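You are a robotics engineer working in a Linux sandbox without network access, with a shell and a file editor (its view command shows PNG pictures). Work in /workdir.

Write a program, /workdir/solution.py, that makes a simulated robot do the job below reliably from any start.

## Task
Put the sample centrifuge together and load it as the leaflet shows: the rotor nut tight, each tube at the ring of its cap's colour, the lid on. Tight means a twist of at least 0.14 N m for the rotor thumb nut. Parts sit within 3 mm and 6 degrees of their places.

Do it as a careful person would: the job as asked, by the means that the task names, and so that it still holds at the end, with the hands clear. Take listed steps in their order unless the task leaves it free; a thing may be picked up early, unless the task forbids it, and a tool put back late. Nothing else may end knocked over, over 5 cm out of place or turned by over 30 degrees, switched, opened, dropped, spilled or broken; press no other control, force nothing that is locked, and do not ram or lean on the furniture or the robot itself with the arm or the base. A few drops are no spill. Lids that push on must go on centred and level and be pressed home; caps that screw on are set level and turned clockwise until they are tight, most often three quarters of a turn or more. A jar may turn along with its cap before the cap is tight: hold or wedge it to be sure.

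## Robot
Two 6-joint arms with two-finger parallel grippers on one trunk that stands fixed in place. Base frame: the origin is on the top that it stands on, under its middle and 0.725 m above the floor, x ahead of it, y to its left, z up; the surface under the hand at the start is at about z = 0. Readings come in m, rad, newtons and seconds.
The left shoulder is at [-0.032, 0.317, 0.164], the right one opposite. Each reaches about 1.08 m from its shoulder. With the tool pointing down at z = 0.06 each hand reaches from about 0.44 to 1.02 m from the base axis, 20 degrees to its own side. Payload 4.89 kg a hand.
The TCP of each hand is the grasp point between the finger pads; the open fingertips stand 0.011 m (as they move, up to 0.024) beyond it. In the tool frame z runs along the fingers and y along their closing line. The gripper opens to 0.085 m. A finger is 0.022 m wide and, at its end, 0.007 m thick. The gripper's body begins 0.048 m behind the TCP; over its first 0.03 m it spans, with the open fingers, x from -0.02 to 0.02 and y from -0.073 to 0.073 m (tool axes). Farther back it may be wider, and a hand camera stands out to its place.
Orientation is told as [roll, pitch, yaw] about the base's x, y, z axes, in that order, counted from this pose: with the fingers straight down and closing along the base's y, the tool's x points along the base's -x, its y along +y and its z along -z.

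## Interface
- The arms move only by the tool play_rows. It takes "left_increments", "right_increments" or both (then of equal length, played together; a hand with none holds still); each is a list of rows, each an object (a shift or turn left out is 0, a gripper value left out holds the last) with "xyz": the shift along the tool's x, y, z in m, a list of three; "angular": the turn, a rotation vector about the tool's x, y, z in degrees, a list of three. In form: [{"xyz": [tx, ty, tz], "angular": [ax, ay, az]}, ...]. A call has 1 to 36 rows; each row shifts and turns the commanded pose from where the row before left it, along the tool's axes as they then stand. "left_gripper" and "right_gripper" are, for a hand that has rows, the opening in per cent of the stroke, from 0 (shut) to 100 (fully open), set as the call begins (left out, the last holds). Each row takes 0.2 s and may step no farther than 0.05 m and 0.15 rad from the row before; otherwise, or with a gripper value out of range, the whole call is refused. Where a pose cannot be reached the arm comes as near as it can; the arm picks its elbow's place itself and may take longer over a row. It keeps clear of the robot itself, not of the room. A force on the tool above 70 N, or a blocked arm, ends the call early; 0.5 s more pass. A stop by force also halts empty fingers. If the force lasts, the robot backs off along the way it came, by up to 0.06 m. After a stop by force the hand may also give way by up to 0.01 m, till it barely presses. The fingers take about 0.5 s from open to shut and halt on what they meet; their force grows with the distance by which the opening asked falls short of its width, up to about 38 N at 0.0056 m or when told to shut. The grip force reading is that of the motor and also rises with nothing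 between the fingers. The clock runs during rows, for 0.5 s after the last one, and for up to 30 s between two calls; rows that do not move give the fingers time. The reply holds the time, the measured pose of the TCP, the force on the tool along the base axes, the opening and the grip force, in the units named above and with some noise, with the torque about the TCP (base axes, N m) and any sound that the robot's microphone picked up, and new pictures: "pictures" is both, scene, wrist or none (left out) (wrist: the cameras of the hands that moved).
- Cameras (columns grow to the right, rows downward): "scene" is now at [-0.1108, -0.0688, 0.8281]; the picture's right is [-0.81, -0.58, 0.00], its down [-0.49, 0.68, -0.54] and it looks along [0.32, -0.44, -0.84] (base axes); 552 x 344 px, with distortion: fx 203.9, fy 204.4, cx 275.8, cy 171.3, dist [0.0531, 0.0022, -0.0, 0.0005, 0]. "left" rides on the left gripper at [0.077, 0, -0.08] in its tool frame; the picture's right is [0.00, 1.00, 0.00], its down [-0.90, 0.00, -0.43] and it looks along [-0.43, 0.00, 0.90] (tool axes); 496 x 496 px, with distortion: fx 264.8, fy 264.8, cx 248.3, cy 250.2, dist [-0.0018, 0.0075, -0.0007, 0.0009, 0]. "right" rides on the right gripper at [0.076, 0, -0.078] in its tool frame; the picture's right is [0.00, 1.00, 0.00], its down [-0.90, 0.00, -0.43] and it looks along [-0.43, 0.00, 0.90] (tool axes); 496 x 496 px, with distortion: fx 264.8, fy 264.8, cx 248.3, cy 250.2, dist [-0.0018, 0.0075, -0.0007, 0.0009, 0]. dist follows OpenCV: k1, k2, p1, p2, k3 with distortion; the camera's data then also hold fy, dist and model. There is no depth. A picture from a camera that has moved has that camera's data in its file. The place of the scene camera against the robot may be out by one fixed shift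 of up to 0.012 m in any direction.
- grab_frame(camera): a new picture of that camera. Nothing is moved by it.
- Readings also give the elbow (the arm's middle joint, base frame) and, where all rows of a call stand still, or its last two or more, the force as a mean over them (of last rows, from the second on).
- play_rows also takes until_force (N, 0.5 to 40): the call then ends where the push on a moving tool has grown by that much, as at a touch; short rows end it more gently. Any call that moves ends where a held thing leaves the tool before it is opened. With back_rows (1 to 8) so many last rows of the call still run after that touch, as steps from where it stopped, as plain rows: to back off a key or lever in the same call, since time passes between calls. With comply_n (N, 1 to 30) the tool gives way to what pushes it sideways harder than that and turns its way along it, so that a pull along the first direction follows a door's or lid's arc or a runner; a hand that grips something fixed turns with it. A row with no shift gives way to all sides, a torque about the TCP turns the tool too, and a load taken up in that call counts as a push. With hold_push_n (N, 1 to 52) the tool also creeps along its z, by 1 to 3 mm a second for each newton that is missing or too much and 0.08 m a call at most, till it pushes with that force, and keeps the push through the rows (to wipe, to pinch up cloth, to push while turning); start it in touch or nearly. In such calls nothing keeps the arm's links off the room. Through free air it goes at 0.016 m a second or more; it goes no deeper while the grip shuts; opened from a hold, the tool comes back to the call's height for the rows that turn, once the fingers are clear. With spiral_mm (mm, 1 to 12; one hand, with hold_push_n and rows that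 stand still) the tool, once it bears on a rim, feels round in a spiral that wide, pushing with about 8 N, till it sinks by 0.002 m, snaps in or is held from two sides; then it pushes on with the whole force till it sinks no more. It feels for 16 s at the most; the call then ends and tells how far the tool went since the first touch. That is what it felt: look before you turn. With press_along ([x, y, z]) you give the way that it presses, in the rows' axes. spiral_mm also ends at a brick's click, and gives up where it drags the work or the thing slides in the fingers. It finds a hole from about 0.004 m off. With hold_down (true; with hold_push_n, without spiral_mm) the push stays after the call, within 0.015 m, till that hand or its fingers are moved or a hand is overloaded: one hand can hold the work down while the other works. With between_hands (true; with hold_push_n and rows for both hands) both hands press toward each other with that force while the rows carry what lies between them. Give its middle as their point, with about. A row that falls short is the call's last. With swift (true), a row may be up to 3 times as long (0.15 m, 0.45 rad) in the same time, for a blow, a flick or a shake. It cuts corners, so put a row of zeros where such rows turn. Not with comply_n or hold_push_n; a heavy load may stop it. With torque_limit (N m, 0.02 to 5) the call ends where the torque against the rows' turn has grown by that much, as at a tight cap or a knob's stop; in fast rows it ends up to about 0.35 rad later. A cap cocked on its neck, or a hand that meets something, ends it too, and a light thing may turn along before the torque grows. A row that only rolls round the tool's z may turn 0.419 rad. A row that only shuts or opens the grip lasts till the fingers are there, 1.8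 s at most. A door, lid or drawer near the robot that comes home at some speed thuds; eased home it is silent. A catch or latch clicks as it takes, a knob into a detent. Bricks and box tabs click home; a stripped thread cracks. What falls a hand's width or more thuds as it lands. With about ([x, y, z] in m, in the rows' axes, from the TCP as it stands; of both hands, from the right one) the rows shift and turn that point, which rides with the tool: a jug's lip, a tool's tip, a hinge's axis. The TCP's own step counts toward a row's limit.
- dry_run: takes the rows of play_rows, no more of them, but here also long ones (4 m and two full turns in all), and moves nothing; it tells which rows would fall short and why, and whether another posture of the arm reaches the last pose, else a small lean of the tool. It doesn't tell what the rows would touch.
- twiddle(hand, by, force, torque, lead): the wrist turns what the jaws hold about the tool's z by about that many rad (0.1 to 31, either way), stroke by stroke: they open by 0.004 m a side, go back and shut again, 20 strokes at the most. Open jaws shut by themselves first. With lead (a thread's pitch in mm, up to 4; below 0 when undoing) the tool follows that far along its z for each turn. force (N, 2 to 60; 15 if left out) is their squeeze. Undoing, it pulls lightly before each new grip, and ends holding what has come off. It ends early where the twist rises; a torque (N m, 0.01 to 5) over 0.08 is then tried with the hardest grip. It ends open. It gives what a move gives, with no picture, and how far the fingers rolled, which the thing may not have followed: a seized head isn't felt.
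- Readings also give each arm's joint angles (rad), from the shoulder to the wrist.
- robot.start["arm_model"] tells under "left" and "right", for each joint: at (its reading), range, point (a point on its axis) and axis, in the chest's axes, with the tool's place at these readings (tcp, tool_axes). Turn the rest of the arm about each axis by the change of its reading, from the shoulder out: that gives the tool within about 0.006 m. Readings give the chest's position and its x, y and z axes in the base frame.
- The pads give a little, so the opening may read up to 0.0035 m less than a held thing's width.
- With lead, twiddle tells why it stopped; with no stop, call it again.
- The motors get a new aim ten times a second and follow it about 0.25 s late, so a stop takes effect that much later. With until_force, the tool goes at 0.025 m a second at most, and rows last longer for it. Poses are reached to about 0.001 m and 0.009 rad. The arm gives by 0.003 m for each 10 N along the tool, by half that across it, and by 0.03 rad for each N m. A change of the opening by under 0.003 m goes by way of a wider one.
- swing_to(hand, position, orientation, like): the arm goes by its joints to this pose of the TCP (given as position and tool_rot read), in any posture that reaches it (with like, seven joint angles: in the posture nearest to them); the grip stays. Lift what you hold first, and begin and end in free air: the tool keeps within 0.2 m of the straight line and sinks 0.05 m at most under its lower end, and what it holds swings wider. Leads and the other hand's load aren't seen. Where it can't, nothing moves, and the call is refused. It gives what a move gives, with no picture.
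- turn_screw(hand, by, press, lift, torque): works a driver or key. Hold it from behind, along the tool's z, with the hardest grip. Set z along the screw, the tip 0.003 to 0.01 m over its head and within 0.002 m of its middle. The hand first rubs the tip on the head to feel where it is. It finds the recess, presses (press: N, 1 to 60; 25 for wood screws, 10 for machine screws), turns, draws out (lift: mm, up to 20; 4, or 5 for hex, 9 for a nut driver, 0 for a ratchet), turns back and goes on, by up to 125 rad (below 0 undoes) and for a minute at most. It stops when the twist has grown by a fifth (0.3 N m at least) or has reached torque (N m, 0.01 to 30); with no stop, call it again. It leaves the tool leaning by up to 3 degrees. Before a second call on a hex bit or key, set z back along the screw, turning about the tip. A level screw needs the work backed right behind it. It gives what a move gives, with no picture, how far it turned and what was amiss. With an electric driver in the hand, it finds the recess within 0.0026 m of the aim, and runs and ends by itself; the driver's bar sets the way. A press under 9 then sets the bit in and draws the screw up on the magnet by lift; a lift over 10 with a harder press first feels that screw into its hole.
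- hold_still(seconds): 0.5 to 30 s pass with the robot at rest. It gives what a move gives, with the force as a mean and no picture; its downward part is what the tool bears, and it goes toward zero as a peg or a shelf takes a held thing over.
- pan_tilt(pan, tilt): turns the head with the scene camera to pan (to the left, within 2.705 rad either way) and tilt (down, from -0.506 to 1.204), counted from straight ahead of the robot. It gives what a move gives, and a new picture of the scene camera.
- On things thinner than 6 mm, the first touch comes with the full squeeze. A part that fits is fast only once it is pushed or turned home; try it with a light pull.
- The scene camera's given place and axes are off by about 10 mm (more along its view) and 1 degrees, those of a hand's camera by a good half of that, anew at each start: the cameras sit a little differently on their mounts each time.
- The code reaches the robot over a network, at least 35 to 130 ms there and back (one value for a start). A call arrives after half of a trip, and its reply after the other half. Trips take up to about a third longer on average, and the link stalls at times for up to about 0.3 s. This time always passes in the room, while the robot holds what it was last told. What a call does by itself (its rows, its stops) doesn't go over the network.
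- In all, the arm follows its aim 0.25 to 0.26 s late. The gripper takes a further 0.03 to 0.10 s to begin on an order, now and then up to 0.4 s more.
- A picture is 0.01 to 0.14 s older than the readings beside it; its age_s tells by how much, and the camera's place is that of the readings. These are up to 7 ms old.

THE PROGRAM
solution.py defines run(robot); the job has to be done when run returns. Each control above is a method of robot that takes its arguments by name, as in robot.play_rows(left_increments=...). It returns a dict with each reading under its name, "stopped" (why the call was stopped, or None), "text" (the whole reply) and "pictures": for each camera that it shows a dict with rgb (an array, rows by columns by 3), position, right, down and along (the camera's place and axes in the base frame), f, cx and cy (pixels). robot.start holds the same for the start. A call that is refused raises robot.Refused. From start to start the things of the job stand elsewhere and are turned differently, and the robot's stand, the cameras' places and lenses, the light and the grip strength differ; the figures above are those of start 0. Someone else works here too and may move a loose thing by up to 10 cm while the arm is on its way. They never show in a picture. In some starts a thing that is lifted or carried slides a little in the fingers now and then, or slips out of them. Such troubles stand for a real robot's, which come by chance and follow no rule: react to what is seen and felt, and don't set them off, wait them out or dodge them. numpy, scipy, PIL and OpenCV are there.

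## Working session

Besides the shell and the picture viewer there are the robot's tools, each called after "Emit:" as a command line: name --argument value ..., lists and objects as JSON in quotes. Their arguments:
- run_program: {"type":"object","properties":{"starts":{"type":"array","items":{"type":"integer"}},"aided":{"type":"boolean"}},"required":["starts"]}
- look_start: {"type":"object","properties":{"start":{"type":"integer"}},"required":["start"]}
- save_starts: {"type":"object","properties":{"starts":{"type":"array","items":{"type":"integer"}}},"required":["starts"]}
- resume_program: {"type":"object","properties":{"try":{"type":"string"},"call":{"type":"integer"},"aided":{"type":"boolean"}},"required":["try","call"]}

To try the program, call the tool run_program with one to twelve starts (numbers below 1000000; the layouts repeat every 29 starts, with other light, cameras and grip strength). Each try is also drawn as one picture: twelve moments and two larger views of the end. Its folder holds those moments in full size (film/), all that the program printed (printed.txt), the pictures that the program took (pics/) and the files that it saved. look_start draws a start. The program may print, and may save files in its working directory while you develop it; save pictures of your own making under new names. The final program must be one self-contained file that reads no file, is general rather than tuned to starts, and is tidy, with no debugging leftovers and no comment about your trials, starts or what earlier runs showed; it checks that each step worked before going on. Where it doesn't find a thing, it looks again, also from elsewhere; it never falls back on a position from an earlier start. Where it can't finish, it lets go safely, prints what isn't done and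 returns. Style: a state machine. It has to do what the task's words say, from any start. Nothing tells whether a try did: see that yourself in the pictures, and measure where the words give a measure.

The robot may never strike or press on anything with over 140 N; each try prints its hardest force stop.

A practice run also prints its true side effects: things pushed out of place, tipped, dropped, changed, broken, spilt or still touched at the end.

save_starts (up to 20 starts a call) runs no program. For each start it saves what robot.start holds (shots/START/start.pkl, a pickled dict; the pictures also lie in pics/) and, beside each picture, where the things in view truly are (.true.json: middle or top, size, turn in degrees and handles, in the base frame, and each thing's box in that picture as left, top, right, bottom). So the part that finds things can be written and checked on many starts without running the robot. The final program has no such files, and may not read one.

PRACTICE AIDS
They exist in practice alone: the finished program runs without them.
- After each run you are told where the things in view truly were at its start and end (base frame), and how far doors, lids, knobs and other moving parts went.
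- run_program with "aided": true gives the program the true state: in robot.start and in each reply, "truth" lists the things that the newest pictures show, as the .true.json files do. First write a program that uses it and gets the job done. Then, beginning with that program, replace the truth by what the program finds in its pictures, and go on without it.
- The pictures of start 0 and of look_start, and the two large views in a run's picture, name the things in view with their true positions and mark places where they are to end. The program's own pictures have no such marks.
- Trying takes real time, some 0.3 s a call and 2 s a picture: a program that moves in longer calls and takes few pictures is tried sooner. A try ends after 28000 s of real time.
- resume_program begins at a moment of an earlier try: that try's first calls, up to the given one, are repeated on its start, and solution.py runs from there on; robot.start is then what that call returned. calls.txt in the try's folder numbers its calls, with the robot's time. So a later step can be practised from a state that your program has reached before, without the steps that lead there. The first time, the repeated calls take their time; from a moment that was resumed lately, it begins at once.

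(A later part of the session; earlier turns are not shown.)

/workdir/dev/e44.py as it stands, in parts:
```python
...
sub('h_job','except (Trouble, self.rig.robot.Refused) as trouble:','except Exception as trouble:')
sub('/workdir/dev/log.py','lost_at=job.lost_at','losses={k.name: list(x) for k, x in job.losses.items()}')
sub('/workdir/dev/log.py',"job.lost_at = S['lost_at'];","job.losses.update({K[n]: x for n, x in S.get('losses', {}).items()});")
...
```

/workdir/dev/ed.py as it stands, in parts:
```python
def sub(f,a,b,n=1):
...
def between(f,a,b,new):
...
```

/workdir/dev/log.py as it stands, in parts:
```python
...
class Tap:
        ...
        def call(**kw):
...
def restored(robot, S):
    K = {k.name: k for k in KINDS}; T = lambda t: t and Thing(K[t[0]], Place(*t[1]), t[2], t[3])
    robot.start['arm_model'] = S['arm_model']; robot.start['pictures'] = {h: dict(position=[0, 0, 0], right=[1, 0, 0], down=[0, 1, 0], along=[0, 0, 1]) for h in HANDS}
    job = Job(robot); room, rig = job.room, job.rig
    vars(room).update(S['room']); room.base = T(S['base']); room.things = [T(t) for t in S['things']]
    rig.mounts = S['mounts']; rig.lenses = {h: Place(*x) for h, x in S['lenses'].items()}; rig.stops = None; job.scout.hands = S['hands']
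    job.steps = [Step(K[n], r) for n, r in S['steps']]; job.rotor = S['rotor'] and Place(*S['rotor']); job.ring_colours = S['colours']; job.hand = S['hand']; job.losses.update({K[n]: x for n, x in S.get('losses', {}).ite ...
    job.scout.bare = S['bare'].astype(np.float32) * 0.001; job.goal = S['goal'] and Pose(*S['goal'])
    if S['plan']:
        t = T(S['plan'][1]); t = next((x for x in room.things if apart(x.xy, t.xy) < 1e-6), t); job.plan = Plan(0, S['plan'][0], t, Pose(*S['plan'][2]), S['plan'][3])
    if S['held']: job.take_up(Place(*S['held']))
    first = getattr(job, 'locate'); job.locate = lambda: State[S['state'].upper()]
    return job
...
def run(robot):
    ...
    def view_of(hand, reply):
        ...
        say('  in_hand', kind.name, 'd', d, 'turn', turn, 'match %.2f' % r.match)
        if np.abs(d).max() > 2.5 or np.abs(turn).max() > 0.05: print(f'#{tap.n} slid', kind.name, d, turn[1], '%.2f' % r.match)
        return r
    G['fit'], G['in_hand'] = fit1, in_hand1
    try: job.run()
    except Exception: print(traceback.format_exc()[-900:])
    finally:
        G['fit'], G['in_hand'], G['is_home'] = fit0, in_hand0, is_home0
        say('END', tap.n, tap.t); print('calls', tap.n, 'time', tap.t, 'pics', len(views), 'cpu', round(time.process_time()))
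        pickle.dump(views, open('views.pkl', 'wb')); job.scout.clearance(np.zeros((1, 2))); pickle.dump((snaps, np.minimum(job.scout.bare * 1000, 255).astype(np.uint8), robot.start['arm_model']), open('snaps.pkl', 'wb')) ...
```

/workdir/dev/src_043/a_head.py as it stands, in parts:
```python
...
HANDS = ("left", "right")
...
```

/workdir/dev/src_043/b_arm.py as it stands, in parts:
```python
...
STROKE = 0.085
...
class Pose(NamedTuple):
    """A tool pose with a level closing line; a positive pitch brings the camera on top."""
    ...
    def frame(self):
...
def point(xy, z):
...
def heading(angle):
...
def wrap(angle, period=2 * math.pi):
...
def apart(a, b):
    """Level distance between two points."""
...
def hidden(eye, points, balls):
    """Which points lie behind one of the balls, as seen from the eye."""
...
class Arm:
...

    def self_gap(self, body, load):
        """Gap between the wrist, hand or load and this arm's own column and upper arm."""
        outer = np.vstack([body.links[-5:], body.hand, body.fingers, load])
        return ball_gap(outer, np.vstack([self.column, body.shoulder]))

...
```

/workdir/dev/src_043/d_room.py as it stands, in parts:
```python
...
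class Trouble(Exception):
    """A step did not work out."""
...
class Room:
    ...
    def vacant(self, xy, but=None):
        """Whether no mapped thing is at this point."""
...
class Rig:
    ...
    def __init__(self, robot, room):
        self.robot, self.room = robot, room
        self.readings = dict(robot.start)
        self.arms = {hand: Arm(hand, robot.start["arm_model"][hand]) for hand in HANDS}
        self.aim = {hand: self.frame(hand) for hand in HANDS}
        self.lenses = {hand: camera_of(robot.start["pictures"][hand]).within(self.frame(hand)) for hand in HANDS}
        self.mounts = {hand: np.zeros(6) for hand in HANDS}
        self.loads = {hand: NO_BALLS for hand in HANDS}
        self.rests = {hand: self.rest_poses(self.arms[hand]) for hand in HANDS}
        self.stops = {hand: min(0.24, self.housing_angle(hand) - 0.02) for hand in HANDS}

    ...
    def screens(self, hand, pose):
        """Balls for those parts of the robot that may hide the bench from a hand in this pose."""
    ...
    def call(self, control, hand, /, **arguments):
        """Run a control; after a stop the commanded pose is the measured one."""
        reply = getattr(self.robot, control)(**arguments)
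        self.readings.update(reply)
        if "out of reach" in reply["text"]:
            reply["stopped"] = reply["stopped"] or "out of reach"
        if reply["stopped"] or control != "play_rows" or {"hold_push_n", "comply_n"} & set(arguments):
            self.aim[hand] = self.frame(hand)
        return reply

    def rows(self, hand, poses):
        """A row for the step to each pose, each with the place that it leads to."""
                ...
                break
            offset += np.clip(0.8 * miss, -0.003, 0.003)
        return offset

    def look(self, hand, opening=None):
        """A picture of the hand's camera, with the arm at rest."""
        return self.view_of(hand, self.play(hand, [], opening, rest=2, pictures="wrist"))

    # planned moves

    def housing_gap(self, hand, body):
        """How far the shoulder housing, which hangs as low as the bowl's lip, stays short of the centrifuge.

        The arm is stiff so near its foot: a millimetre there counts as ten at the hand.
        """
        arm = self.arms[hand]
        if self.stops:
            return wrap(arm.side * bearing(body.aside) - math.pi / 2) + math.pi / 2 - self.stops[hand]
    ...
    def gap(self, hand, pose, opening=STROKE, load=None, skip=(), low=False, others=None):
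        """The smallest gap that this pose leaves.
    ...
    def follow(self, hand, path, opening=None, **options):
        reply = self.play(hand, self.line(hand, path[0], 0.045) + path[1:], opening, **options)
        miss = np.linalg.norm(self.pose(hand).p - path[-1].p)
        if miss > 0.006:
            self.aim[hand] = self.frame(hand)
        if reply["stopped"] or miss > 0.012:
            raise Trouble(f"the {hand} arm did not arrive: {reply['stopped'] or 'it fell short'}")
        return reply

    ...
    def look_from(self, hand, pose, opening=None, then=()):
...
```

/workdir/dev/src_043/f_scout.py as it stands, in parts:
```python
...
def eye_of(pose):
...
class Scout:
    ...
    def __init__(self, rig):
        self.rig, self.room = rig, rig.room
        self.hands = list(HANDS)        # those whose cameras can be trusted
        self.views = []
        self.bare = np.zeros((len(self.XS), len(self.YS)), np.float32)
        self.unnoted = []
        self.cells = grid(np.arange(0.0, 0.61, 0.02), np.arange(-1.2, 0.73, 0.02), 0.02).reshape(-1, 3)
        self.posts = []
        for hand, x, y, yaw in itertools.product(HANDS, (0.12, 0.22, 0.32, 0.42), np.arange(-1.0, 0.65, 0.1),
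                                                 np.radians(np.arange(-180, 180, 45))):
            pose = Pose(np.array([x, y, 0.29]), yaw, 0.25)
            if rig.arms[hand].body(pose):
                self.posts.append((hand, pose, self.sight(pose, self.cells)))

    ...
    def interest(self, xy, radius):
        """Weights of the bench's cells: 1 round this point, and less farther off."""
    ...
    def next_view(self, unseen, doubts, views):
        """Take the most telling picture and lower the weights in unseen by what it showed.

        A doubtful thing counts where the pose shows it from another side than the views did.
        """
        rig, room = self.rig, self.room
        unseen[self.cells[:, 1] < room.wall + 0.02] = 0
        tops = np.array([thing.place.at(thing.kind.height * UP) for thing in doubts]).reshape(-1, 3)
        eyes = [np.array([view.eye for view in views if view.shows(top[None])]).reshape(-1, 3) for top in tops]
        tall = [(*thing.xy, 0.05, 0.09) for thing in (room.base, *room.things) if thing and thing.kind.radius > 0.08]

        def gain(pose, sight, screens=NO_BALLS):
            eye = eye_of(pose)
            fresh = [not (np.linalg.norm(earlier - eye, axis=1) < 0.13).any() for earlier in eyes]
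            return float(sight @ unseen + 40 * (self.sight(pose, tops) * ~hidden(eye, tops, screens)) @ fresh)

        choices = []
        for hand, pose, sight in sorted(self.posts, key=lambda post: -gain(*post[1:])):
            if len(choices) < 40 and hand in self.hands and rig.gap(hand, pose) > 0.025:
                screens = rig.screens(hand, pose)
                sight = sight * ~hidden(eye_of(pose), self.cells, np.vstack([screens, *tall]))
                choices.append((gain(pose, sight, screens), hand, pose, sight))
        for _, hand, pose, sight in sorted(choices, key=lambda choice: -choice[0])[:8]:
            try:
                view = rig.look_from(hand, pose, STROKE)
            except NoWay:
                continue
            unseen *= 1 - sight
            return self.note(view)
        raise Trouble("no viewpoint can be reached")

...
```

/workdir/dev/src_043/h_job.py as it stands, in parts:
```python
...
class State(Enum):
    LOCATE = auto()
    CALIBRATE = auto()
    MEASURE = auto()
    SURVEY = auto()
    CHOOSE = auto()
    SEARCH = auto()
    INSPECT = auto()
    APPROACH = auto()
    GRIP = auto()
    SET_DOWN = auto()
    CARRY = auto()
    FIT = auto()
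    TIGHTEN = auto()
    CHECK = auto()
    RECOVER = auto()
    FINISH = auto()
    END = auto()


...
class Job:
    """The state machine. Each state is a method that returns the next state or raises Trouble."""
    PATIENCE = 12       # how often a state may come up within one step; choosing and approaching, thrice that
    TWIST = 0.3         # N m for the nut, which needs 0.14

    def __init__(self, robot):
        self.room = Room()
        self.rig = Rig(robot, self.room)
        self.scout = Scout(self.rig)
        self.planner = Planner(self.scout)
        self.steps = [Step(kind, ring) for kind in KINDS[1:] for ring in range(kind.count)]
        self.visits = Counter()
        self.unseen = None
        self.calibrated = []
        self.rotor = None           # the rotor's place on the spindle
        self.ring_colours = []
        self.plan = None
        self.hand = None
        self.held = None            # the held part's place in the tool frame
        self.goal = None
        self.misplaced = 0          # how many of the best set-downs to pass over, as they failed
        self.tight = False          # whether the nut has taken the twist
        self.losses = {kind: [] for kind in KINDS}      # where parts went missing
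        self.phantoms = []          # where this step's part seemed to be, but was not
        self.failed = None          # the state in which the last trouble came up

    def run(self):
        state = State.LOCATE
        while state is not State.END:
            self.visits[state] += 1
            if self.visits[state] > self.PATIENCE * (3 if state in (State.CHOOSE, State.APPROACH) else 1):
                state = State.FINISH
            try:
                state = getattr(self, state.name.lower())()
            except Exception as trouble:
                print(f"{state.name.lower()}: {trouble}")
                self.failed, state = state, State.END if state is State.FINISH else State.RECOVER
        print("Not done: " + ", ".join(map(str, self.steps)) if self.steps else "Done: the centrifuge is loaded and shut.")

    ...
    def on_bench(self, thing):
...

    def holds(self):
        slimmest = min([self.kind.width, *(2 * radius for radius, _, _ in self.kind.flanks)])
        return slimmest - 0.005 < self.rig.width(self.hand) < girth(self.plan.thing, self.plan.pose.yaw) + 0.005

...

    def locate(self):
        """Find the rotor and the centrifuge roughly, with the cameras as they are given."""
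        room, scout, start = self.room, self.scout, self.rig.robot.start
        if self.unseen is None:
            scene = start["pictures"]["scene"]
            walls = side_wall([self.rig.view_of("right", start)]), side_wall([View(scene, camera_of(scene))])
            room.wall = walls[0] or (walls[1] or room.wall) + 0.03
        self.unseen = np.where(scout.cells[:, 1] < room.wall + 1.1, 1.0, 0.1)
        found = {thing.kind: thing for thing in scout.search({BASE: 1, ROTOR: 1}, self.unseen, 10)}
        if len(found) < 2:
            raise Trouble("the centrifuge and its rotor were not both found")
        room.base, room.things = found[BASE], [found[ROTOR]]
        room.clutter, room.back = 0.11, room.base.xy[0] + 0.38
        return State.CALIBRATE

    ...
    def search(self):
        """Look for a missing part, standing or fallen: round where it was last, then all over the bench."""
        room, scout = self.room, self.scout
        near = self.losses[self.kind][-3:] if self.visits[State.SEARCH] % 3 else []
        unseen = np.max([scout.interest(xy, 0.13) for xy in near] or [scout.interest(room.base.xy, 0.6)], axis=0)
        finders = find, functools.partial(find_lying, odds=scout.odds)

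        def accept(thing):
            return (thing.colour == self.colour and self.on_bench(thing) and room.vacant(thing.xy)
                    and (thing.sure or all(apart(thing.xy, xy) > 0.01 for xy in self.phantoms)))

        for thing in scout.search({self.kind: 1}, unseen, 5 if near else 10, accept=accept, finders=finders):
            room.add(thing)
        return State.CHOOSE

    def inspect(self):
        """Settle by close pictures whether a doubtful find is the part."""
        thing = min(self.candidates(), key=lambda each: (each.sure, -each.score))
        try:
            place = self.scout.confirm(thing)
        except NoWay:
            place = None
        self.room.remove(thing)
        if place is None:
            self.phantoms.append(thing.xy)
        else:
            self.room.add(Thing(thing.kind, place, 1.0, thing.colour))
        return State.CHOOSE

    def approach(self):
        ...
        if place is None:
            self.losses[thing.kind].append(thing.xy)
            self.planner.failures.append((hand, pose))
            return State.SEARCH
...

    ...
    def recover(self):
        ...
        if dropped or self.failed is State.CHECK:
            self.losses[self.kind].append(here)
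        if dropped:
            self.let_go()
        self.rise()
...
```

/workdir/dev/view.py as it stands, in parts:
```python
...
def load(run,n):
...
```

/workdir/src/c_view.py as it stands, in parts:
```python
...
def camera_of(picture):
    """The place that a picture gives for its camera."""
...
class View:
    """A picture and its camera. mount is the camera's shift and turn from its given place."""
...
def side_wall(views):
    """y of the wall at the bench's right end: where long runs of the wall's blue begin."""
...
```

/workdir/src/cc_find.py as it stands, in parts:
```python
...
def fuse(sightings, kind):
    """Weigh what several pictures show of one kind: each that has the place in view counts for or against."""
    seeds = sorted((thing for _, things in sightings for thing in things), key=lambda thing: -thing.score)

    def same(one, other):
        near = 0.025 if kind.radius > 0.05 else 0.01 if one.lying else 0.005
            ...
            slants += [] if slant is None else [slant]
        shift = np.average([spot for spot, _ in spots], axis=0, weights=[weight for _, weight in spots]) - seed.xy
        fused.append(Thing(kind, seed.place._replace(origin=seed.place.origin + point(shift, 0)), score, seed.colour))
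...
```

```bash
cd /workdir; awk '/\[washer\]/{f=1} f' runs/045_start202/log.txt | grep -v ' dry ' | cut -c1-175 | head -90; ls runs/045_start202/pics | grep png | tr '\n' ' '
```

```text
CHOOSE [washer] #61 t=190 cpu=58
  plan 12.29 left [0.157  0.3717]  -0.46 0.76 False
APPROACH [washer] #61 t=190 cpu=62
    #63 l 16 {'left_gripper': 60.588235294117645} p[0.2089 0.3462 0.0769] r[-0.007  0.759 -0.473] w0.0514 F[-0.3, 0.1, 0.8] e[-1.   0.9 -0.5] 
  spot ([0.1569, 0.3719, 0.0], [-0.1, 0.3, 0.0], np.float64(1.0))
GRIP [washer] #63 t=198 cpu=62
    #64 l 14 {'until_force': 5} p[0.1715 0.3658 0.0328] r[-0.007  0.761 -0.464] w0.0514 F[0.5, 0.7, 0.0] e[-0.4  1.7  0.7] 
    #65 l 3 {'until_force': 5} p[0.1658 0.367  0.0261] r[-0.007  0.761 -0.464] w0.0514 F[0.8, -1.0, 0.5] e[-1.2  1.4  0.1] 
    #66 l 4 {'left_gripper': 0.0} p[0.1658 0.367  0.0261] r[-0.007  0.759 -0.464] w0.0001 F[0.0, 0.5, -0.5] e[-1.2  1.4  0.1] 
    #67 l 3 {'left_gripper': 60.588235294117645} p[0.1658 0.367  0.0261] r[-0.007  0.761 -0.464] w0.0515 F[-0.5, -0.7, 0.5] e[-1.2  1.4  0.1] 
    #68 l 3  p[0.21   0.3472 0.0767] r[-0.007  0.759 -0.464] w0.0515 F[0.8, 0.5, -0.4] e[ 0.1  1.5 -0.7] 
  TROUBLE the washer was not between the fingers
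RECOVER [washer] #68 t=208 cpu=62
    #69 l 11  p[0.2092 0.3498 0.2144] r[-0.009  0.759 -0.464] w0.0515 F[-0.6, 0.1, -0.8] e[-0.8  2.6  0.9] 
CHOOSE [washer] #69 t=210 cpu=62
  plan 15.25 right [0.1569 0.3719]  -0.72 0.76 False
APPROACH [washer] #69 t=210 cpu=66
    #71 l 15  p[0.0597 0.1202 0.3597] r[ 0.004 -0.002 -1.571] w0.0515 F[0.1, -0.5, -0.3] e[-0.3  0.2 -0.3] 
    #73 r 27 {'right_gripper': 60.588235294117645} p[0.2039 0.3326 0.081 ] r[ 0.     0.759 -0.722] w0.0513 F[0.4, 0.3, 0.2] e[-0.4  2.4  3.6] 
  spot None
SEARCH [washer] #73 t=225 cpu=67
    #75 l 7  p[0.0596 0.1251 0.6184] r[ 0.004 -0.007 -1.569] w0.0515 F[-0.1, -0.5, 0.6] e[-0.4  5.1 -1.6] 
    #77 r 36 {'right_gripper': 99.99999999999999} p[0.1185 0.3008 0.2912] r[0.001 0.25  3.138] w0.085 F[-0.1, -0.2, 0.1] e[-1.5  0.8  1.2] 
    #78 r 1 {'right_gripper': 99.99999999999999} p[0.1186 0.3008 0.2913] r[0.001 0.25  3.138] w0.085 F[-0.7, -0.4, 0.0] e[-1.4  0.8  1.3] 
    #80 r 19  p[ 0.168  -0.0142  0.3608] r[0.003 0.    1.307] w0.085 F[0.7, 0.1, 0.0] e[-0.7  0.1  0.8] 
    #82 l 19 {'left_gripper': 99.99999999999999} p[0.3161 0.4051 0.2883] r[-0.006  0.248 -0.782] w0.0852 F[-0.4, 0.4, -0.6] e[-3.9  5.1 -1.7] 
    #84 l 8 {'left_gripper': 99.99999999999999} p[0.3213 0.5986 0.2941] r[ 0.     0.251 -0.786] w0.0852 F[-0.1, -0.1, -0.3] e[ 1.3 -1.4  4.1] 
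    #86 l 6 {'left_gripper': 99.99999999999999} p[0.4247 0.4983 0.2922] r[ 0.     0.251 -0.786] w0.0852 F[-0.3, 0.6, 0.4] e[ 4.7 -1.7  2.2] 
  cands [(0.4614, 0.6904, np.False_, 1.19)]
CHOOSE [washer] #86 t=254 cpu=72
  plan 0.79 left [0.4614 0.6904]  0.07 0.0 True
APPROACH [washer] #86 t=254 cpu=72
    #88 l 12 {'left_gripper': 60.588235294117645} p[0.466  0.6899 0.0973] r[ 0.005 -0.003  0.066] w0.0513 F[0.1, 0.4, -0.7] e[ 4.6 -0.5  1.8] 
  spot None
SEARCH [washer] #88 t=258 cpu=73
    #90 l 13 {'left_gripper': 99.99999999999999} p[0.4216 0.4984 0.2902] r[ 0.002  0.251 -0.791] w0.0853 F[-0.2, -0.4, -0.6] e[ 1.6 -1.6  0.2] 
    #92 l 10 {'left_gripper': 99.99999999999999} p[0.3206 0.5964 0.2917] r[ 0.     0.251 -0.003] w0.0853 F[0.0, 0.0, 0.3] e[ 0.6 -3.6  1.7] 
  cands [(0.4609, 0.6906, np.False_, 0.9)]
CHOOSE [washer] #92 t=266 cpu=74
  plan 2.73 left [0.4609 0.6906]  -2.55 0.0 True
APPROACH [washer] #92 t=266 cpu=75
    #94 l 33 {'left_gripper': 60.588235294117645} p[0.465  0.6879 0.0985] r[ 0.     0.    -2.555] w0.0512 F[0.6, 1.1, 0.5] e[ 4.1 -2.7  3. ] 
  spot None
SEARCH [washer] #94 t=274 cpu=76
    #96 r 10  p[ 0.0604 -0.1215  0.6214] r[ 0.    -0.002  1.571] w0.085 F[-0.3, 0.5, 0.3] e[ 0.4 -1.5  1.4] 
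    #98 l 36 {'left_gripper': 99.99999999999999} p[0.5971 0.1553 0.3626] r[0.009 0.13  0.031] w0.0853 F[-0.3, 0.6, 0.8] e[-0.3 -3.9  2.6] 
    #99 l 29 {'left_gripper': 99.99999999999999} p[ 0.3203 -0.3022  0.2894] r[-0.005  0.253  3.135] w0.0853 F[0.2, 0.0, -0.4] e[ 0.3 -2.2 -0.6] 
    #101 l 22 {'left_gripper': 99.99999999999999} p[0.3195 0.1959 0.2886] r[ 0.002  0.248 -0.791] w0.0853 F[0.6, 0.0, -0.7] e[-0.5 -4.1 -1.4] 
    #103 l 17 {'left_gripper': 99.99999999999999} p[ 0.2172 -0.3027  0.2882] r[ 0.003  0.252 -0.002] w0.0853 F[-0.7, -0.1, -0.5] e[-2.8 -2.7 -1.8] 
    #105 l 30 {'left_gripper': 99.99999999999999} p[0.4226 0.3982 0.2929] r[0.002 0.248 0.78 ] w0.0853 F[0.8, -0.2, -0.4] e[ 2.6 -1.8  2.9] 
    #107 l 34 {'left_gripper': 99.99999999999999} p[ 0.4196 -0.1056  0.2886] r[0.    0.249 3.135] w0.0853 F[0.1, -0.4, 0.6] e[-0.4 -5.6 -1.4] 
    #109 l 13 {'left_gripper': 99.99999999999999} p[0.1198 0.0985 0.2908] r[-0.002  0.248 -2.358] w0.0853 F[-0.7, 0.1, 0.3] e[-0.2 -1.5  0.8] 
    #111 r 19 {'right_gripper': 99.99999999999999} p[ 0.3176 -0.4006  0.2874] r[0.004 0.246 1.567] w0.085 F[0.0, -0.4, -1.0] e[-2.4 -0.6 -2.6] 
    #113 l 36 {'left_gripper': 99.99999999999999} p[0.3994 0.172  0.2927] r[-0.002  0.251  2.098] w0.0853 F[-0.1, -0.2, 0.0] e[ 1.6 -1.6  2.7] 
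    #114 l 4 {'left_gripper': 99.99999999999999} p[0.4216 0.197  0.2917] r[-0.002  0.252  2.348] w0.0853 F[-0.5, -0.3, -0.4] e[ 1.6 -3.   1.7] 
    #116 r 21 {'right_gripper': 99.99999999999999} p[0.2206 0.101  0.2892] r[0.    0.244 2.358] w0.085 F[-0.7, -0.2, -0.1] e[ 0.6  1.  -0.8] 
    #118 l 16 {'left_gripper': 99.99999999999999} p[0.3214 0.3953 0.2916] r[-0.002  0.252  0.78 ] w0.0853 F[0.4, 0.7, 0.4] e[ 1.4 -4.7  1.6] 
  cands []
CHOOSE [washer] #118 t=349 cpu=84
SEARCH [washer] #118 t=349 cpu=84
    #120 l 16 {'left_gripper': 99.99999999999999} p[0.4224 0.4973 0.2933] r[ 0.003  0.255 -0.787] w0.0853 F[-0.5, -1.4, 0.2] e[ 2.4 -2.7  3.3] 
    #122 r 12  p[0.3338 0.0551 0.3612] r[0.005 0.002 1.047] w0.085 F[0.3, -0.9, -0.4] e[-1.2 -1.2  1.2] 
    #124 l 10 {'left_gripper': 99.99999999999999} p[0.3216 0.5972 0.2931] r[ 0.     0.248 -0.002] w0.0853 F[0.5, -0.7, 0.9] e[ 1.6 -2.8  3.1] 
  cands [(0.4614, 0.6901, np.False_, 0.9)]
CHOOSE [washer] #124 t=360 cpu=85
  plan 3.89 left [0.4614 0.6901]  2.69 0.0 True
APPROACH [washer] #124 t=360 cpu=87
    #126 l 25 {'left_gripper': 60.588235294117645} p[0.4629 0.6865 0.1005] r[-0.005  0.004  2.683] w0.0515 F[0.1, 0.4, 0.4] e[ 1.5 -3.6  5. ] 
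  spot None
SEARCH [washer] #126 t=368 cpu=87
    #128 l 36 {'left_gripper': 99.99999999999999} p[0.4221 0.5023 0.2875] r[-0.005  0.25  -1.569] w0.0855 F[-0.4, 0.0, 0.0] e[ 2.1  2.3 -2.5] 
    #129 l 1 {'left_gripper': 99.99999999999999} p[0.4221 0.5023 0.2874] r[-0.005  0.25  -1.569] w0.0855 F[0.8, -0.2, 1.1] e[ 2.1  2.3 -2.6] 
    #131 l 6 {'left_gripper': 99.99999999999999} p[0.3206 0.6006 0.2873] r[-0.005  0.25  -1.569] w0.0855 F[0.7, 0.3, 0.0] e[ 0.6  0.6 -2.7] 
  cands [(0.4614, 0.6901, np.False_, 0.99)]
CHOOSE [washer] #131 t=380 cpu=89
  plan 6.16 left [0.4614 0.6901]  -0.72 0.17 True
APPROACH [washer] #131 t=380 cpu=90
    #133 l 11 {'left_gripper': 60.588235294117645} p[0.4577 0.6927 0.0941] r[-0.002  0.169 -0.717] w0.0513 F[-0.2, -0.3, 0.2] e[-1.2  0.4 -2.9] 
  spot None
SEARCH [washer] #133 t=385 cpu=91
    #135 r 11  p[ 0.423  -0.2119  0.6194] r[0.003 0.    0.522] w0.085 F[0.0, 0.3, -0.7] e[-0.7 -1.9 -0.6] 
    #137 l 36 {'left_gripper': 99.99999999999999} p[ 0.2485 -0.1412  0.3382] r[0.004 0.091 0.794] w0.0853 F[0.5, -1.4, -0.1] e[ 2.8 -0.3 -1.9] 
    #138 l 33 {'left_gripper': 99.99999999999999} p[ 0.3243 -0.2994  0.2872] r[ 0.002  0.248 -3.138] w0.0853 F[-0.5, -0.1, -0.5] e[ 4.3  0.6 -2.8] 
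    #140 r 3  p[ 0.4664 -0.3094  0.6164] r[0.009 0.002 0.257] w0.085 F[-0.4, 1.5, 0.3] e[ 0.7  1.9 -3.6] 
    #142 l 22 {'left_gripper': 99.99999999999999} p[0.3215 0.1993 0.2867] r[ 0.002  0.253 -0.78 ] w0.0853 F[0.1, -0.1, -0.3] e[ 1.5 -0.7 -3.3] 
    #144 r 15 {'right_gripper': 99.99999999999999} p[ 0.2201 -0.2007  0.2893] r[ 0.005  0.253 -0.002] w0.085 F[0.6, -0.4, -0.1] e[ 0.1 -0.7 -0.7] 
    #146 l 10 {'left_gripper': 99.99999999999999} p[0.3205 0.2998 0.287 ] r[-0.005  0.255 -1.569] w0.0853 F[0.0, -1.8, 1.1] e[ 0.5 -0.2 -3. ] 
    #148 r 8  p[ 0.2739 -0.2076  0.3596] r[0.003 0.002 0.782] w0.085 F[0.5, -0.5, 0.0] e[ 1.8  0.3 -0.4] 
    #150 l 16 {'left_gripper': 99.99999999999999} p[ 0.4211 -0.0982  0.285 ] r[ 0.     0.248 -3.138] w0.0853 F[0.4, -0.3, -0.2] e[ 1.1  1.8 -5. ] 
    #152 r 10 {'right_gripper': 99.99999999999999} p[ 0.3169 -0.3972  0.2911] r[0.005 0.246 1.567] w0.085 F[0.1, -0.1, 0.1] e[-3.1  2.8  1.1] 
000_left.png 000_right.png 000_scene.png 002_left.png 005_left.png 010_right.png 013_left.png 016_left.png 021_left.png 024_left.png 026_left.png 029_left.png 032_right.png 035_right.png 040_right.png 042_right.png 045_right.png 047_right.png 053_left.png 056_left.png 060_right.png 065_right.png 073_right.png 081_right.png 083_left.png 095_right.png 101_right.png 106_left.png 108_left.png 111_left.png 113_left.png 115_left.png 117_left.png 120_left.png 126_left.png 128_left.png 130_left.png 133_left.png 135_left.png 138_left.png 140_right.png 144_left.png 146_right.png 148_left.png 150_left.png 155_left.png 157_left.png 161_left.png 163_left.png 165_left.png 171_left.png 175_left.png 177_right.png 179_left.png 184_left.png 186_right.png 188_left.png 192_left.png 194_left.png 196_left.png 198_left.png 200_left.png 203_left.png 211_left.png 213_left.png 216_left.png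 218_left.png 223_left.png 226_left.png 228_right.png 230_left.png 234_left.png 236_right.png 238_left.png 242_left.png 244_left.png 246_left.png 248_left.png 250_left.png 254_left.png 
```

```bash
cd /workdir; python3 - <<'E'
import cv2,numpy as np
ns=['083_left','095_right','101_right','106_left','108_left','111_left']
ims=[cv2.imread(f'runs/045_start202/pics/{n}.png') for n in ns]
for n,i in zip(ns,ims): cv2.putText(i,n,(5,20),0,0.6,(0,255,255),2)
cv2.imwrite('m.png',np.vstack([np.hstack(ims[:3]),np.hstack(ims[3:])]))
E
grep -v '^    #' runs/045_start202/log.txt | grep -A4 "GRIP \[washer\]" | tail -8 | cut -c1-150; grep -A5 "GRIP \[washer\]" runs/045_start202/log.txt | tail -6 | cut -c1-160
```

```text
CHOOSE [washer] #69 t=210 cpu=62
  plan 15.25 right [0.1569 0.3719]  -0.72 0.76 False
--
GRIP [washer] #167 t=474 cpu=108
  TROUBLE the washer was not between the fingers
RECOVER [washer] #172 t=484 cpu=108
CHOOSE [washer] #173 t=487 cpu=108
  plan 8.81 left [0.4623 0.69  ]  -0.19 0.0 True
GRIP [washer] #167 t=474 cpu=108
    #168 l 14 {'until_force': 5} p[0.4602 0.6891 0.0346] r[-0.002  0.26   0.332] w0.0512 F[0.0, 0.5, 0.2] e[ 1.2  1.4 -2.8] 
    #169 l 3 {'until_force': 5} p[0.4608 0.6883 0.027 ] r[-0.002  0.26   0.332] w0.0512 F[0.0, 0.0, 0.4] e[ 0.8 -0.1 -3. ] 
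    #170 l 4 {'left_gripper': 0.0} p[0.4607 0.6886 0.0272] r[-0.002  0.26   0.33 ] w0.025 F[-0.1, 0.3, 0.1] e[ 0.7  0.2 -2.8] 
    #171 l 3 {'left_gripper': 60.588235294117645} p[0.4608 0.6886 0.0272] r[0.   0.26 0.33] w0.0516 F[-0.4, -0.2, 0.3] e[ 0.8  0.2 -2.8] 
    #172 l 3  p[0.4642 0.69   0.0946] r[0.    0.258 0.33 ] w0.0516 F[-0.5, 1.0, 0.3] e[ 3.1  0.4 -2.9] 
```

View /workdir/m.png

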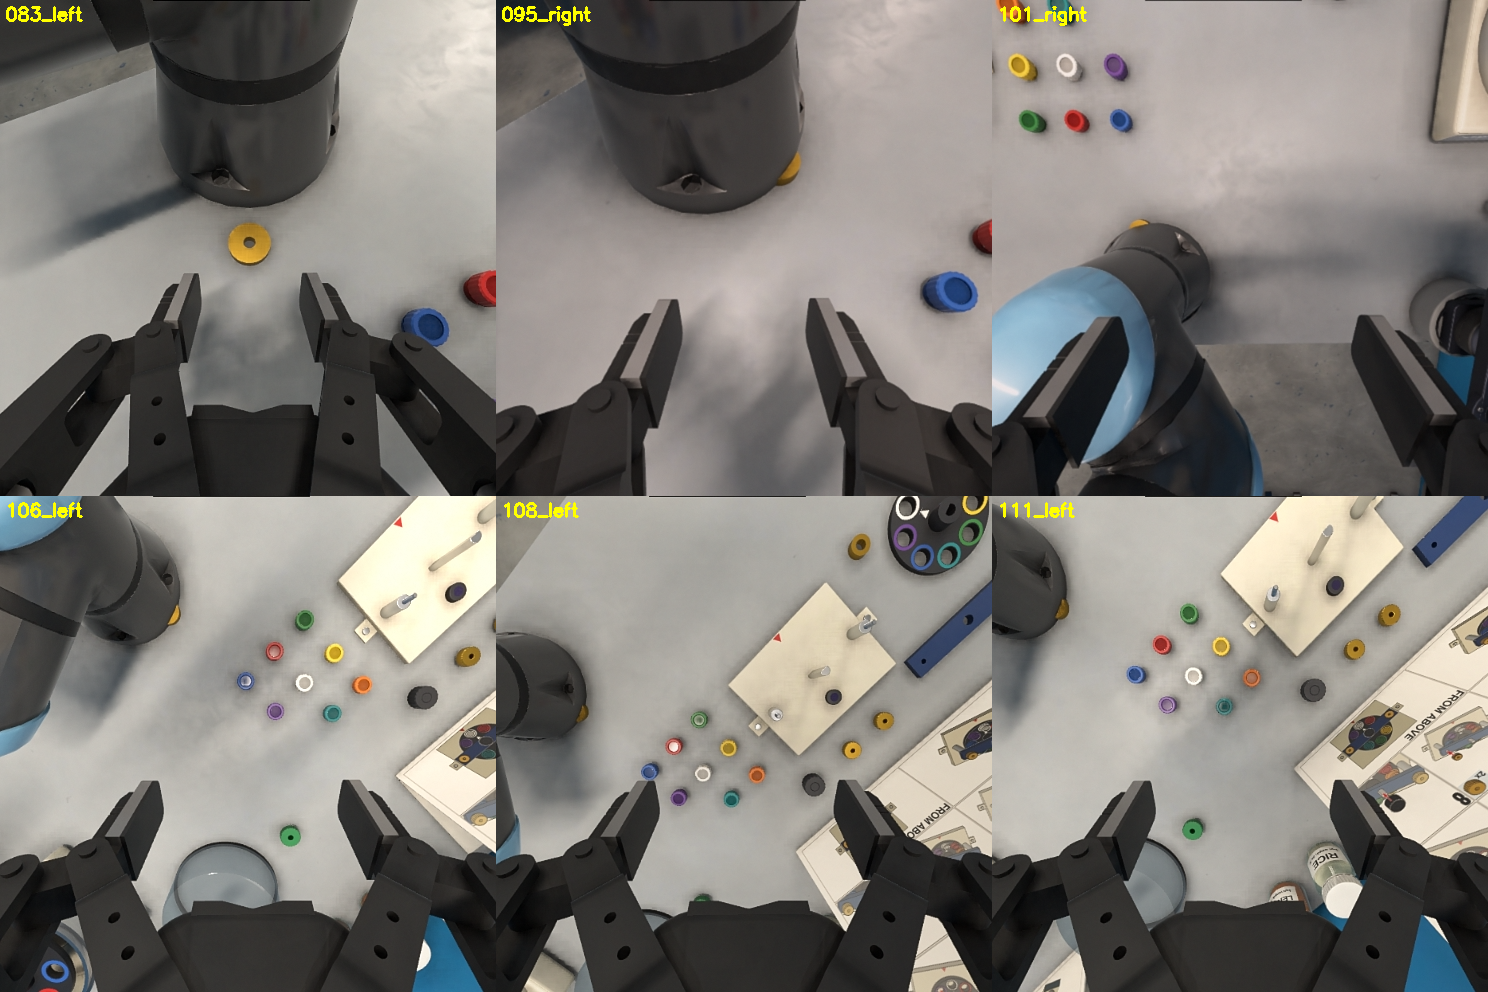

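```bash
cd /workdir/dev; python3 - <<'E'
from ed import *
# unfolding
sub('b_arm','''    def self_gap(self, body, load):''','''    def reach(self, lean, bend):
        """How far out and up these angles of the shoulder and the elbow put a tool that points down."""
        out = self.UPPER * math.sin(lean) + self.FORE * math.sin(lean + bend) + self.WRIST
        return out, self.SHOULDER_Z + self.UPPER * math.cos(lean) + self.FORE * math.cos(lean + bend) - self.TOOL

    def tucked(self, turn, roll):
        """The tool pose and the joint angles of the arm drawn in close, for these angles of its first and last joint."""
        lean, bend = -0.75, 1.9
        out, z = self.reach(lean, bend)
        ahead, aside = heading(self.side * turn), heading(self.side * (turn + math.pi / 2))
        pose = Pose(point(self.foot + out * ahead + self.OFFSET * aside, z), wrap(self.side * (turn - roll)))
        return pose, [turn, lean, 0.0, bend, lean + bend, math.pi / 2, roll]

    def self_gap(self, body, load):''')
sub('d_room','''    # planned moves
''','''    def unfold(self, hand):
        """Swing an arm that reaches over backward into the usual posture: first upright, then round to the front."""
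        arm = self.arms[hand]
        turn, lean, _, bend, _, _, roll = self.readings[f"{hand}_joint angles"]
        if arm.reach(lean, bend)[0] > 0 and abs(turn) < 2:
            return
        for share in (1.0, 0.5, 0.0):
            pose, joints = arm.tucked(share * turn, share * roll)
            self.check_arrival(hand, pose, self.call("swing_to", hand, hand=hand, position=pose.p.tolist(),
                                                     orientation=[0.0, 0.0, pose.yaw], like=joints))

    def check_arrival(self, hand, goal, reply):
        """Raise Trouble if a move through free air did not reach its goal."""
        miss, stop = np.linalg.norm(self.pose(hand).p - goal.p), reply["stopped"] or ""
        self.knocks += "blocked" in stop or "force" in stop
        if miss > 0.006:
            self.aim[hand] = self.frame(hand)
        if stop or miss > 0.012:
            raise Trouble(f"the {hand} arm did not arrive: {stop or 'it fell short'}")

    # planned moves
''')
between('d_room','''        miss = np.linalg.norm(self.pose(hand).p - path[-1].p)''','''        return reply

    def travel''','''        self.check_arrival(hand, path[-1], reply)
''')
sub('d_room','''for hand in HANDS}

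    @staticmethod
    def other''','''for hand in HANDS}
        self.knocks = 0

    @staticmethod
    def other''')
sub('h_job','''    LOCATE = auto()''','''    BEGIN = auto()
    UNFOLD = auto()
    LOCATE = auto()''')
sub('h_job','''        state = State.LOCATE
        while''','''        state = State.BEGIN
        while''')
sub('h_job','''            if self.visits[state] > self.PATIENCE * (3 if state in (State.CHOOSE, State.APPROACH) else 1):
''','''            patience = self.PATIENCE * (3 if state in (State.CHOOSE, State.APPROACH) else 1)
            if self.visits[state] > patience or self.rig.knocks > self.KNOCKS:
''')
sub('h_job','''    TWIST = 0.3 ''','''    KNOCKS = 2          # how often a move through free air may meet something
    TWIST = 0.3 ''')
between('h_job','''    def locate(self):''','''        self.unseen = np.where(''','''    def begin(self):
        """See in the first pictures how far the bench goes to the right."""
        room, start = self.room, self.rig.robot.start
        scene = start["pictures"]["scene"]
        walls = side_wall([self.rig.view_of("right", start)]), side_wall([View(scene, camera_of(scene))])
        room.wall = walls[0] or (walls[1] or room.wall) + 0.03
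        return State.UNFOLD

    def unfold(self):
        """Bring both arms into the posture for which all moves are planned."""
        for hand in HANDS:
            self.rig.unfold(hand)
        return State.LOCATE

    def locate(self):
        """Find the rotor and the centrifuge roughly, with the cameras as they are given."""
        room, scout = self.room, self.scout
''')
# letdowns
sub('h_job','''        self.phantoms = []          # where this step's part seemed to be, but was not
''','''        self.letdowns = []          # where a close look did not show this step's part
''')
sub('h_job','''        self.phantoms = []
''','''        self.letdowns = []
''')
sub('h_job','''            self.phantoms.append(thing.xy)
''','''            self.letdowns.append(thing.xy)
''')
sub('h_job','''            self.losses[thing.kind].append(thing.xy)
            self.planner.failures''','''            self.note_loss(thing.xy)
            self.letdowns.append(thing.xy)
            self.planner.failures''')
sub('h_job','''            self.losses[self.kind].append(here)
''','''            self.note_loss(here)
''')
sub('h_job','''    def holds(self):''','''    def note_loss(self, xy):
        self.losses[self.kind] = [*(old for old in self.losses[self.kind][-2:] if apart(old, xy) > 0.02), xy]

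    def holds(self):''')
between('h_job','''        """Look for a missing part''','''        for thing in scout.search({self.kind''','''        """Look for a missing part, standing or fallen: round where it was last, then all over the bench.

        Finds that a close look has let down are passed over; clear ones get another chance every few rounds.
        """
        room, scout, rounds = self.room, self.scout, self.visits[State.SEARCH]
        near = self.losses[self.kind] if rounds % 3 else []
        unseen = np.max([scout.interest(xy, 0.13) for xy in near] or [scout.interest(room.base.xy, 0.6)], axis=0)
        finders = find, functools.partial(find_lying, odds=scout.odds)

        def accept(thing):
            letdowns = sum(apart(thing.xy, xy) < 0.01 for xy in self.letdowns)
            return (thing.colour == self.colour and self.on_bench(thing) and room.vacant(thing.xy)
                    and letdowns <= thing.sure * (1 + rounds // 4)
                    and min((apart(thing.xy, xy) for xy in near), default=0) < 0.3)

''')
# fresh viewpoints
sub('f_scout','''        self.posts = []
''','''        self.posts = []                 # viewpoints: hand, pose and how well each cell shows
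        self.taken = Counter()          # how often each has served
''')
between('f_scout','''        def gain(pose, sight''','''            try:
                view = rig.look_from(hand, pose, STROKE)''','''        def gain(post, screens=None):
            _, pose, sight = self.posts[post]
            eye, shown = eye_of(pose), self.sight(pose, tops)
            if screens is not None:
                sight, shown = sight * ~hidden(eye, self.cells, np.vstack([screens, *tall])), shown * ~hidden(eye, tops, screens)
            fresh = [not (np.linalg.norm(earlier - eye, axis=1) < 0.13).any() for earlier in eyes]
            return float(sight @ unseen + 40 * shown @ fresh) * 0.7 ** self.taken[post], sight

        choices = []
        for post in sorted(range(len(self.posts)), key=lambda post: -gain(post)[0]):
            hand, pose, _ = self.posts[post]
            if len(choices) < 40 and hand in self.hands and rig.gap(hand, pose) > 0.025:
                choices.append((*gain(post, rig.screens(hand, pose)), post))
        for _, sight, post in sorted(choices, key=lambda choice: -choice[0])[:8]:
            hand, pose, _ = self.posts[post]
            self.taken[post] += 1
''')
sub('f_scout','''        A doubtful thing counts where the pose shows it from another side than the views did.
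''','''        A doubtful thing counts where the pose shows it from another side than the views did.
        A viewpoint that has served before counts for less.
''')
sub('f_scout','''                sight, shown = sight * ~hidden(eye, self.cells, np.vstack([screens, *tall])), shown * ~hidden(eye, tops, screens)
''','''                sight = sight * ~hidden(eye, self.cells, np.vstack([screens, *tall]))
                shown = shown * ~hidden(eye, tops, screens)
''')
# one clear sighting keeps a find as a doubtful one
sub('cc_find','''        shift = np.average([spot''','''        score = max(score, 0.3 * (max(vote for vote, _ in votes) - 0.2))
        shift = np.average([spot''')
sub('cc_find','''each that has the place in view counts for or against."""''','''each that has the place in view counts for or against.

    One clear sighting keeps a find as a doubtful one, however the others vote.
    """''')
sub('/workdir/dev/log.py',"first = getattr(job, 'locate'); job.locate = lambda","job.begin = lambda")
sub('/workdir/dev/log.py',"print('calls', tap.n, 'time', tap.t, 'pics', len(views), 'cpu', round(time.process_time()))","print('calls', tap.n, 'time', tap.t, 'pics', len(views), 'cpu', round(time.process_time()), 'MB', __import__('resource').getrusage(0).ru_maxrss // 1024)")
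E
sed -n '/def recover/,/def finish/p' ../src/h_job.py | head -14
cat > t74.py <<'E'
from load import *
exec(open('/workdir/dev/log.py').read())
class R: pass
for s in (204,1190,1016,1045,1074,1103,1015,1035,1038,1042,1017,1018,1019,1020,1021,1022,1023,1024):
    r=R(); r.start=pickle.load(open(f'/workdir/shots/{s}/start.pkl','rb')); job=Job(r); job.begin(); a=job.rig.arms['right']; q=r.start['right_joint angles']
    print(s,s%29,round(job.room.wall,3),np.round(a.reach(q[1],q[3]),3),r.start['right_position'][2], a.tucked(q[0],q[6])[0] if s in(204,1190) else '')
E
python3 t74.py
```

```text
    def recover(self):
        """Get clear, see what the fingers hold, and take up the step again from there."""
        self.visits[State.RECOVER] -= 1
        if self.failed in (State.LOCATE, State.CALIBRATE):
            return State.LOCATE
        if self.failed in (State.MEASURE, State.SURVEY) or self.hand is None:
            return self.failed
        if self.failed is State.RECOVER:
            return State.FINISH
        dropped = self.held is not None and not self.holds()
        here = self.rig.pose(self.hand).p[:2]
        if dropped or self.failed is State.CHECK:
            self.note_loss(here)
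        if dropped:
204 1 -0.992 [-0.221  0.412] 0.4116 Pose(p=array([-0.155 , -0.4179,  0.3931]), yaw=0.0, pitch=0.0)
1190 1 -0.96 [-0.386  0.505] 0.5044 Pose(p=array([-0.1463, -0.3594,  0.3931]), yaw=0.0, pitch=0.0)
1016 1 -0.966 [0.406 0.414] 0.4145 
1045 1 -0.988 [0.49  0.313] 0.3134 
1074 1 -0.938 [0.282 0.358] 0.3577 
1103 1 -1.038 [0.366 0.319] 0.3199 
1015 0 -1.092 [0.503 0.413] 0.4128 
1035 20 -1.096 [0.512 0.406] 0.4058 
1038 23 -1.096 [0.505 0.407] 0.4068 
1042 27 -1.1 [0.498 0.377] 0.3771 
1017 2 -0.584 [0.316 0.307] 0.3072 
1018 3 -0.536 [0.454 0.337] 0.3372 
1019 4 -0.97 [0.432 0.397] 0.3967 
1020 5 -0.544 [0.216 0.406] 0.4064 
1021 6 -0.552 [0.458 0.35 ] 0.3505 
1022 7 -0.552 [0.359 0.413] 0.413 
1023 8 -0.544 [0.444 0.312] 0.3123 
1024 9 -0.892 [0.444 0.396] 0.3964 
```

```bash
cd /workdir; ls; wc -l src/*.py; cat mk.sh; ls runs 2>/dev/null | tail -5
```

```text
dev
m.png
m2.png
mk.sh
montage.py
pics
runs
shots
solution.py
src
start0
    26 src/a_head.py
   229 src/b_arm.py
   137 src/c_view.py
   148 src/ca_parts.py
   112 src/cb_fit.py
   336 src/cc_find.py
   384 src/d_room.py
   220 src/f_scout.py
   257 src/g_plan.py
   495 src/h_job.py
  2344 total
#!/bin/bash
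cd /workdir; cat $(LC_ALL=C ls src/*.py) "$@" > solution.py
045_start207
045_start208
045_start209
045_start210
045_start211
```

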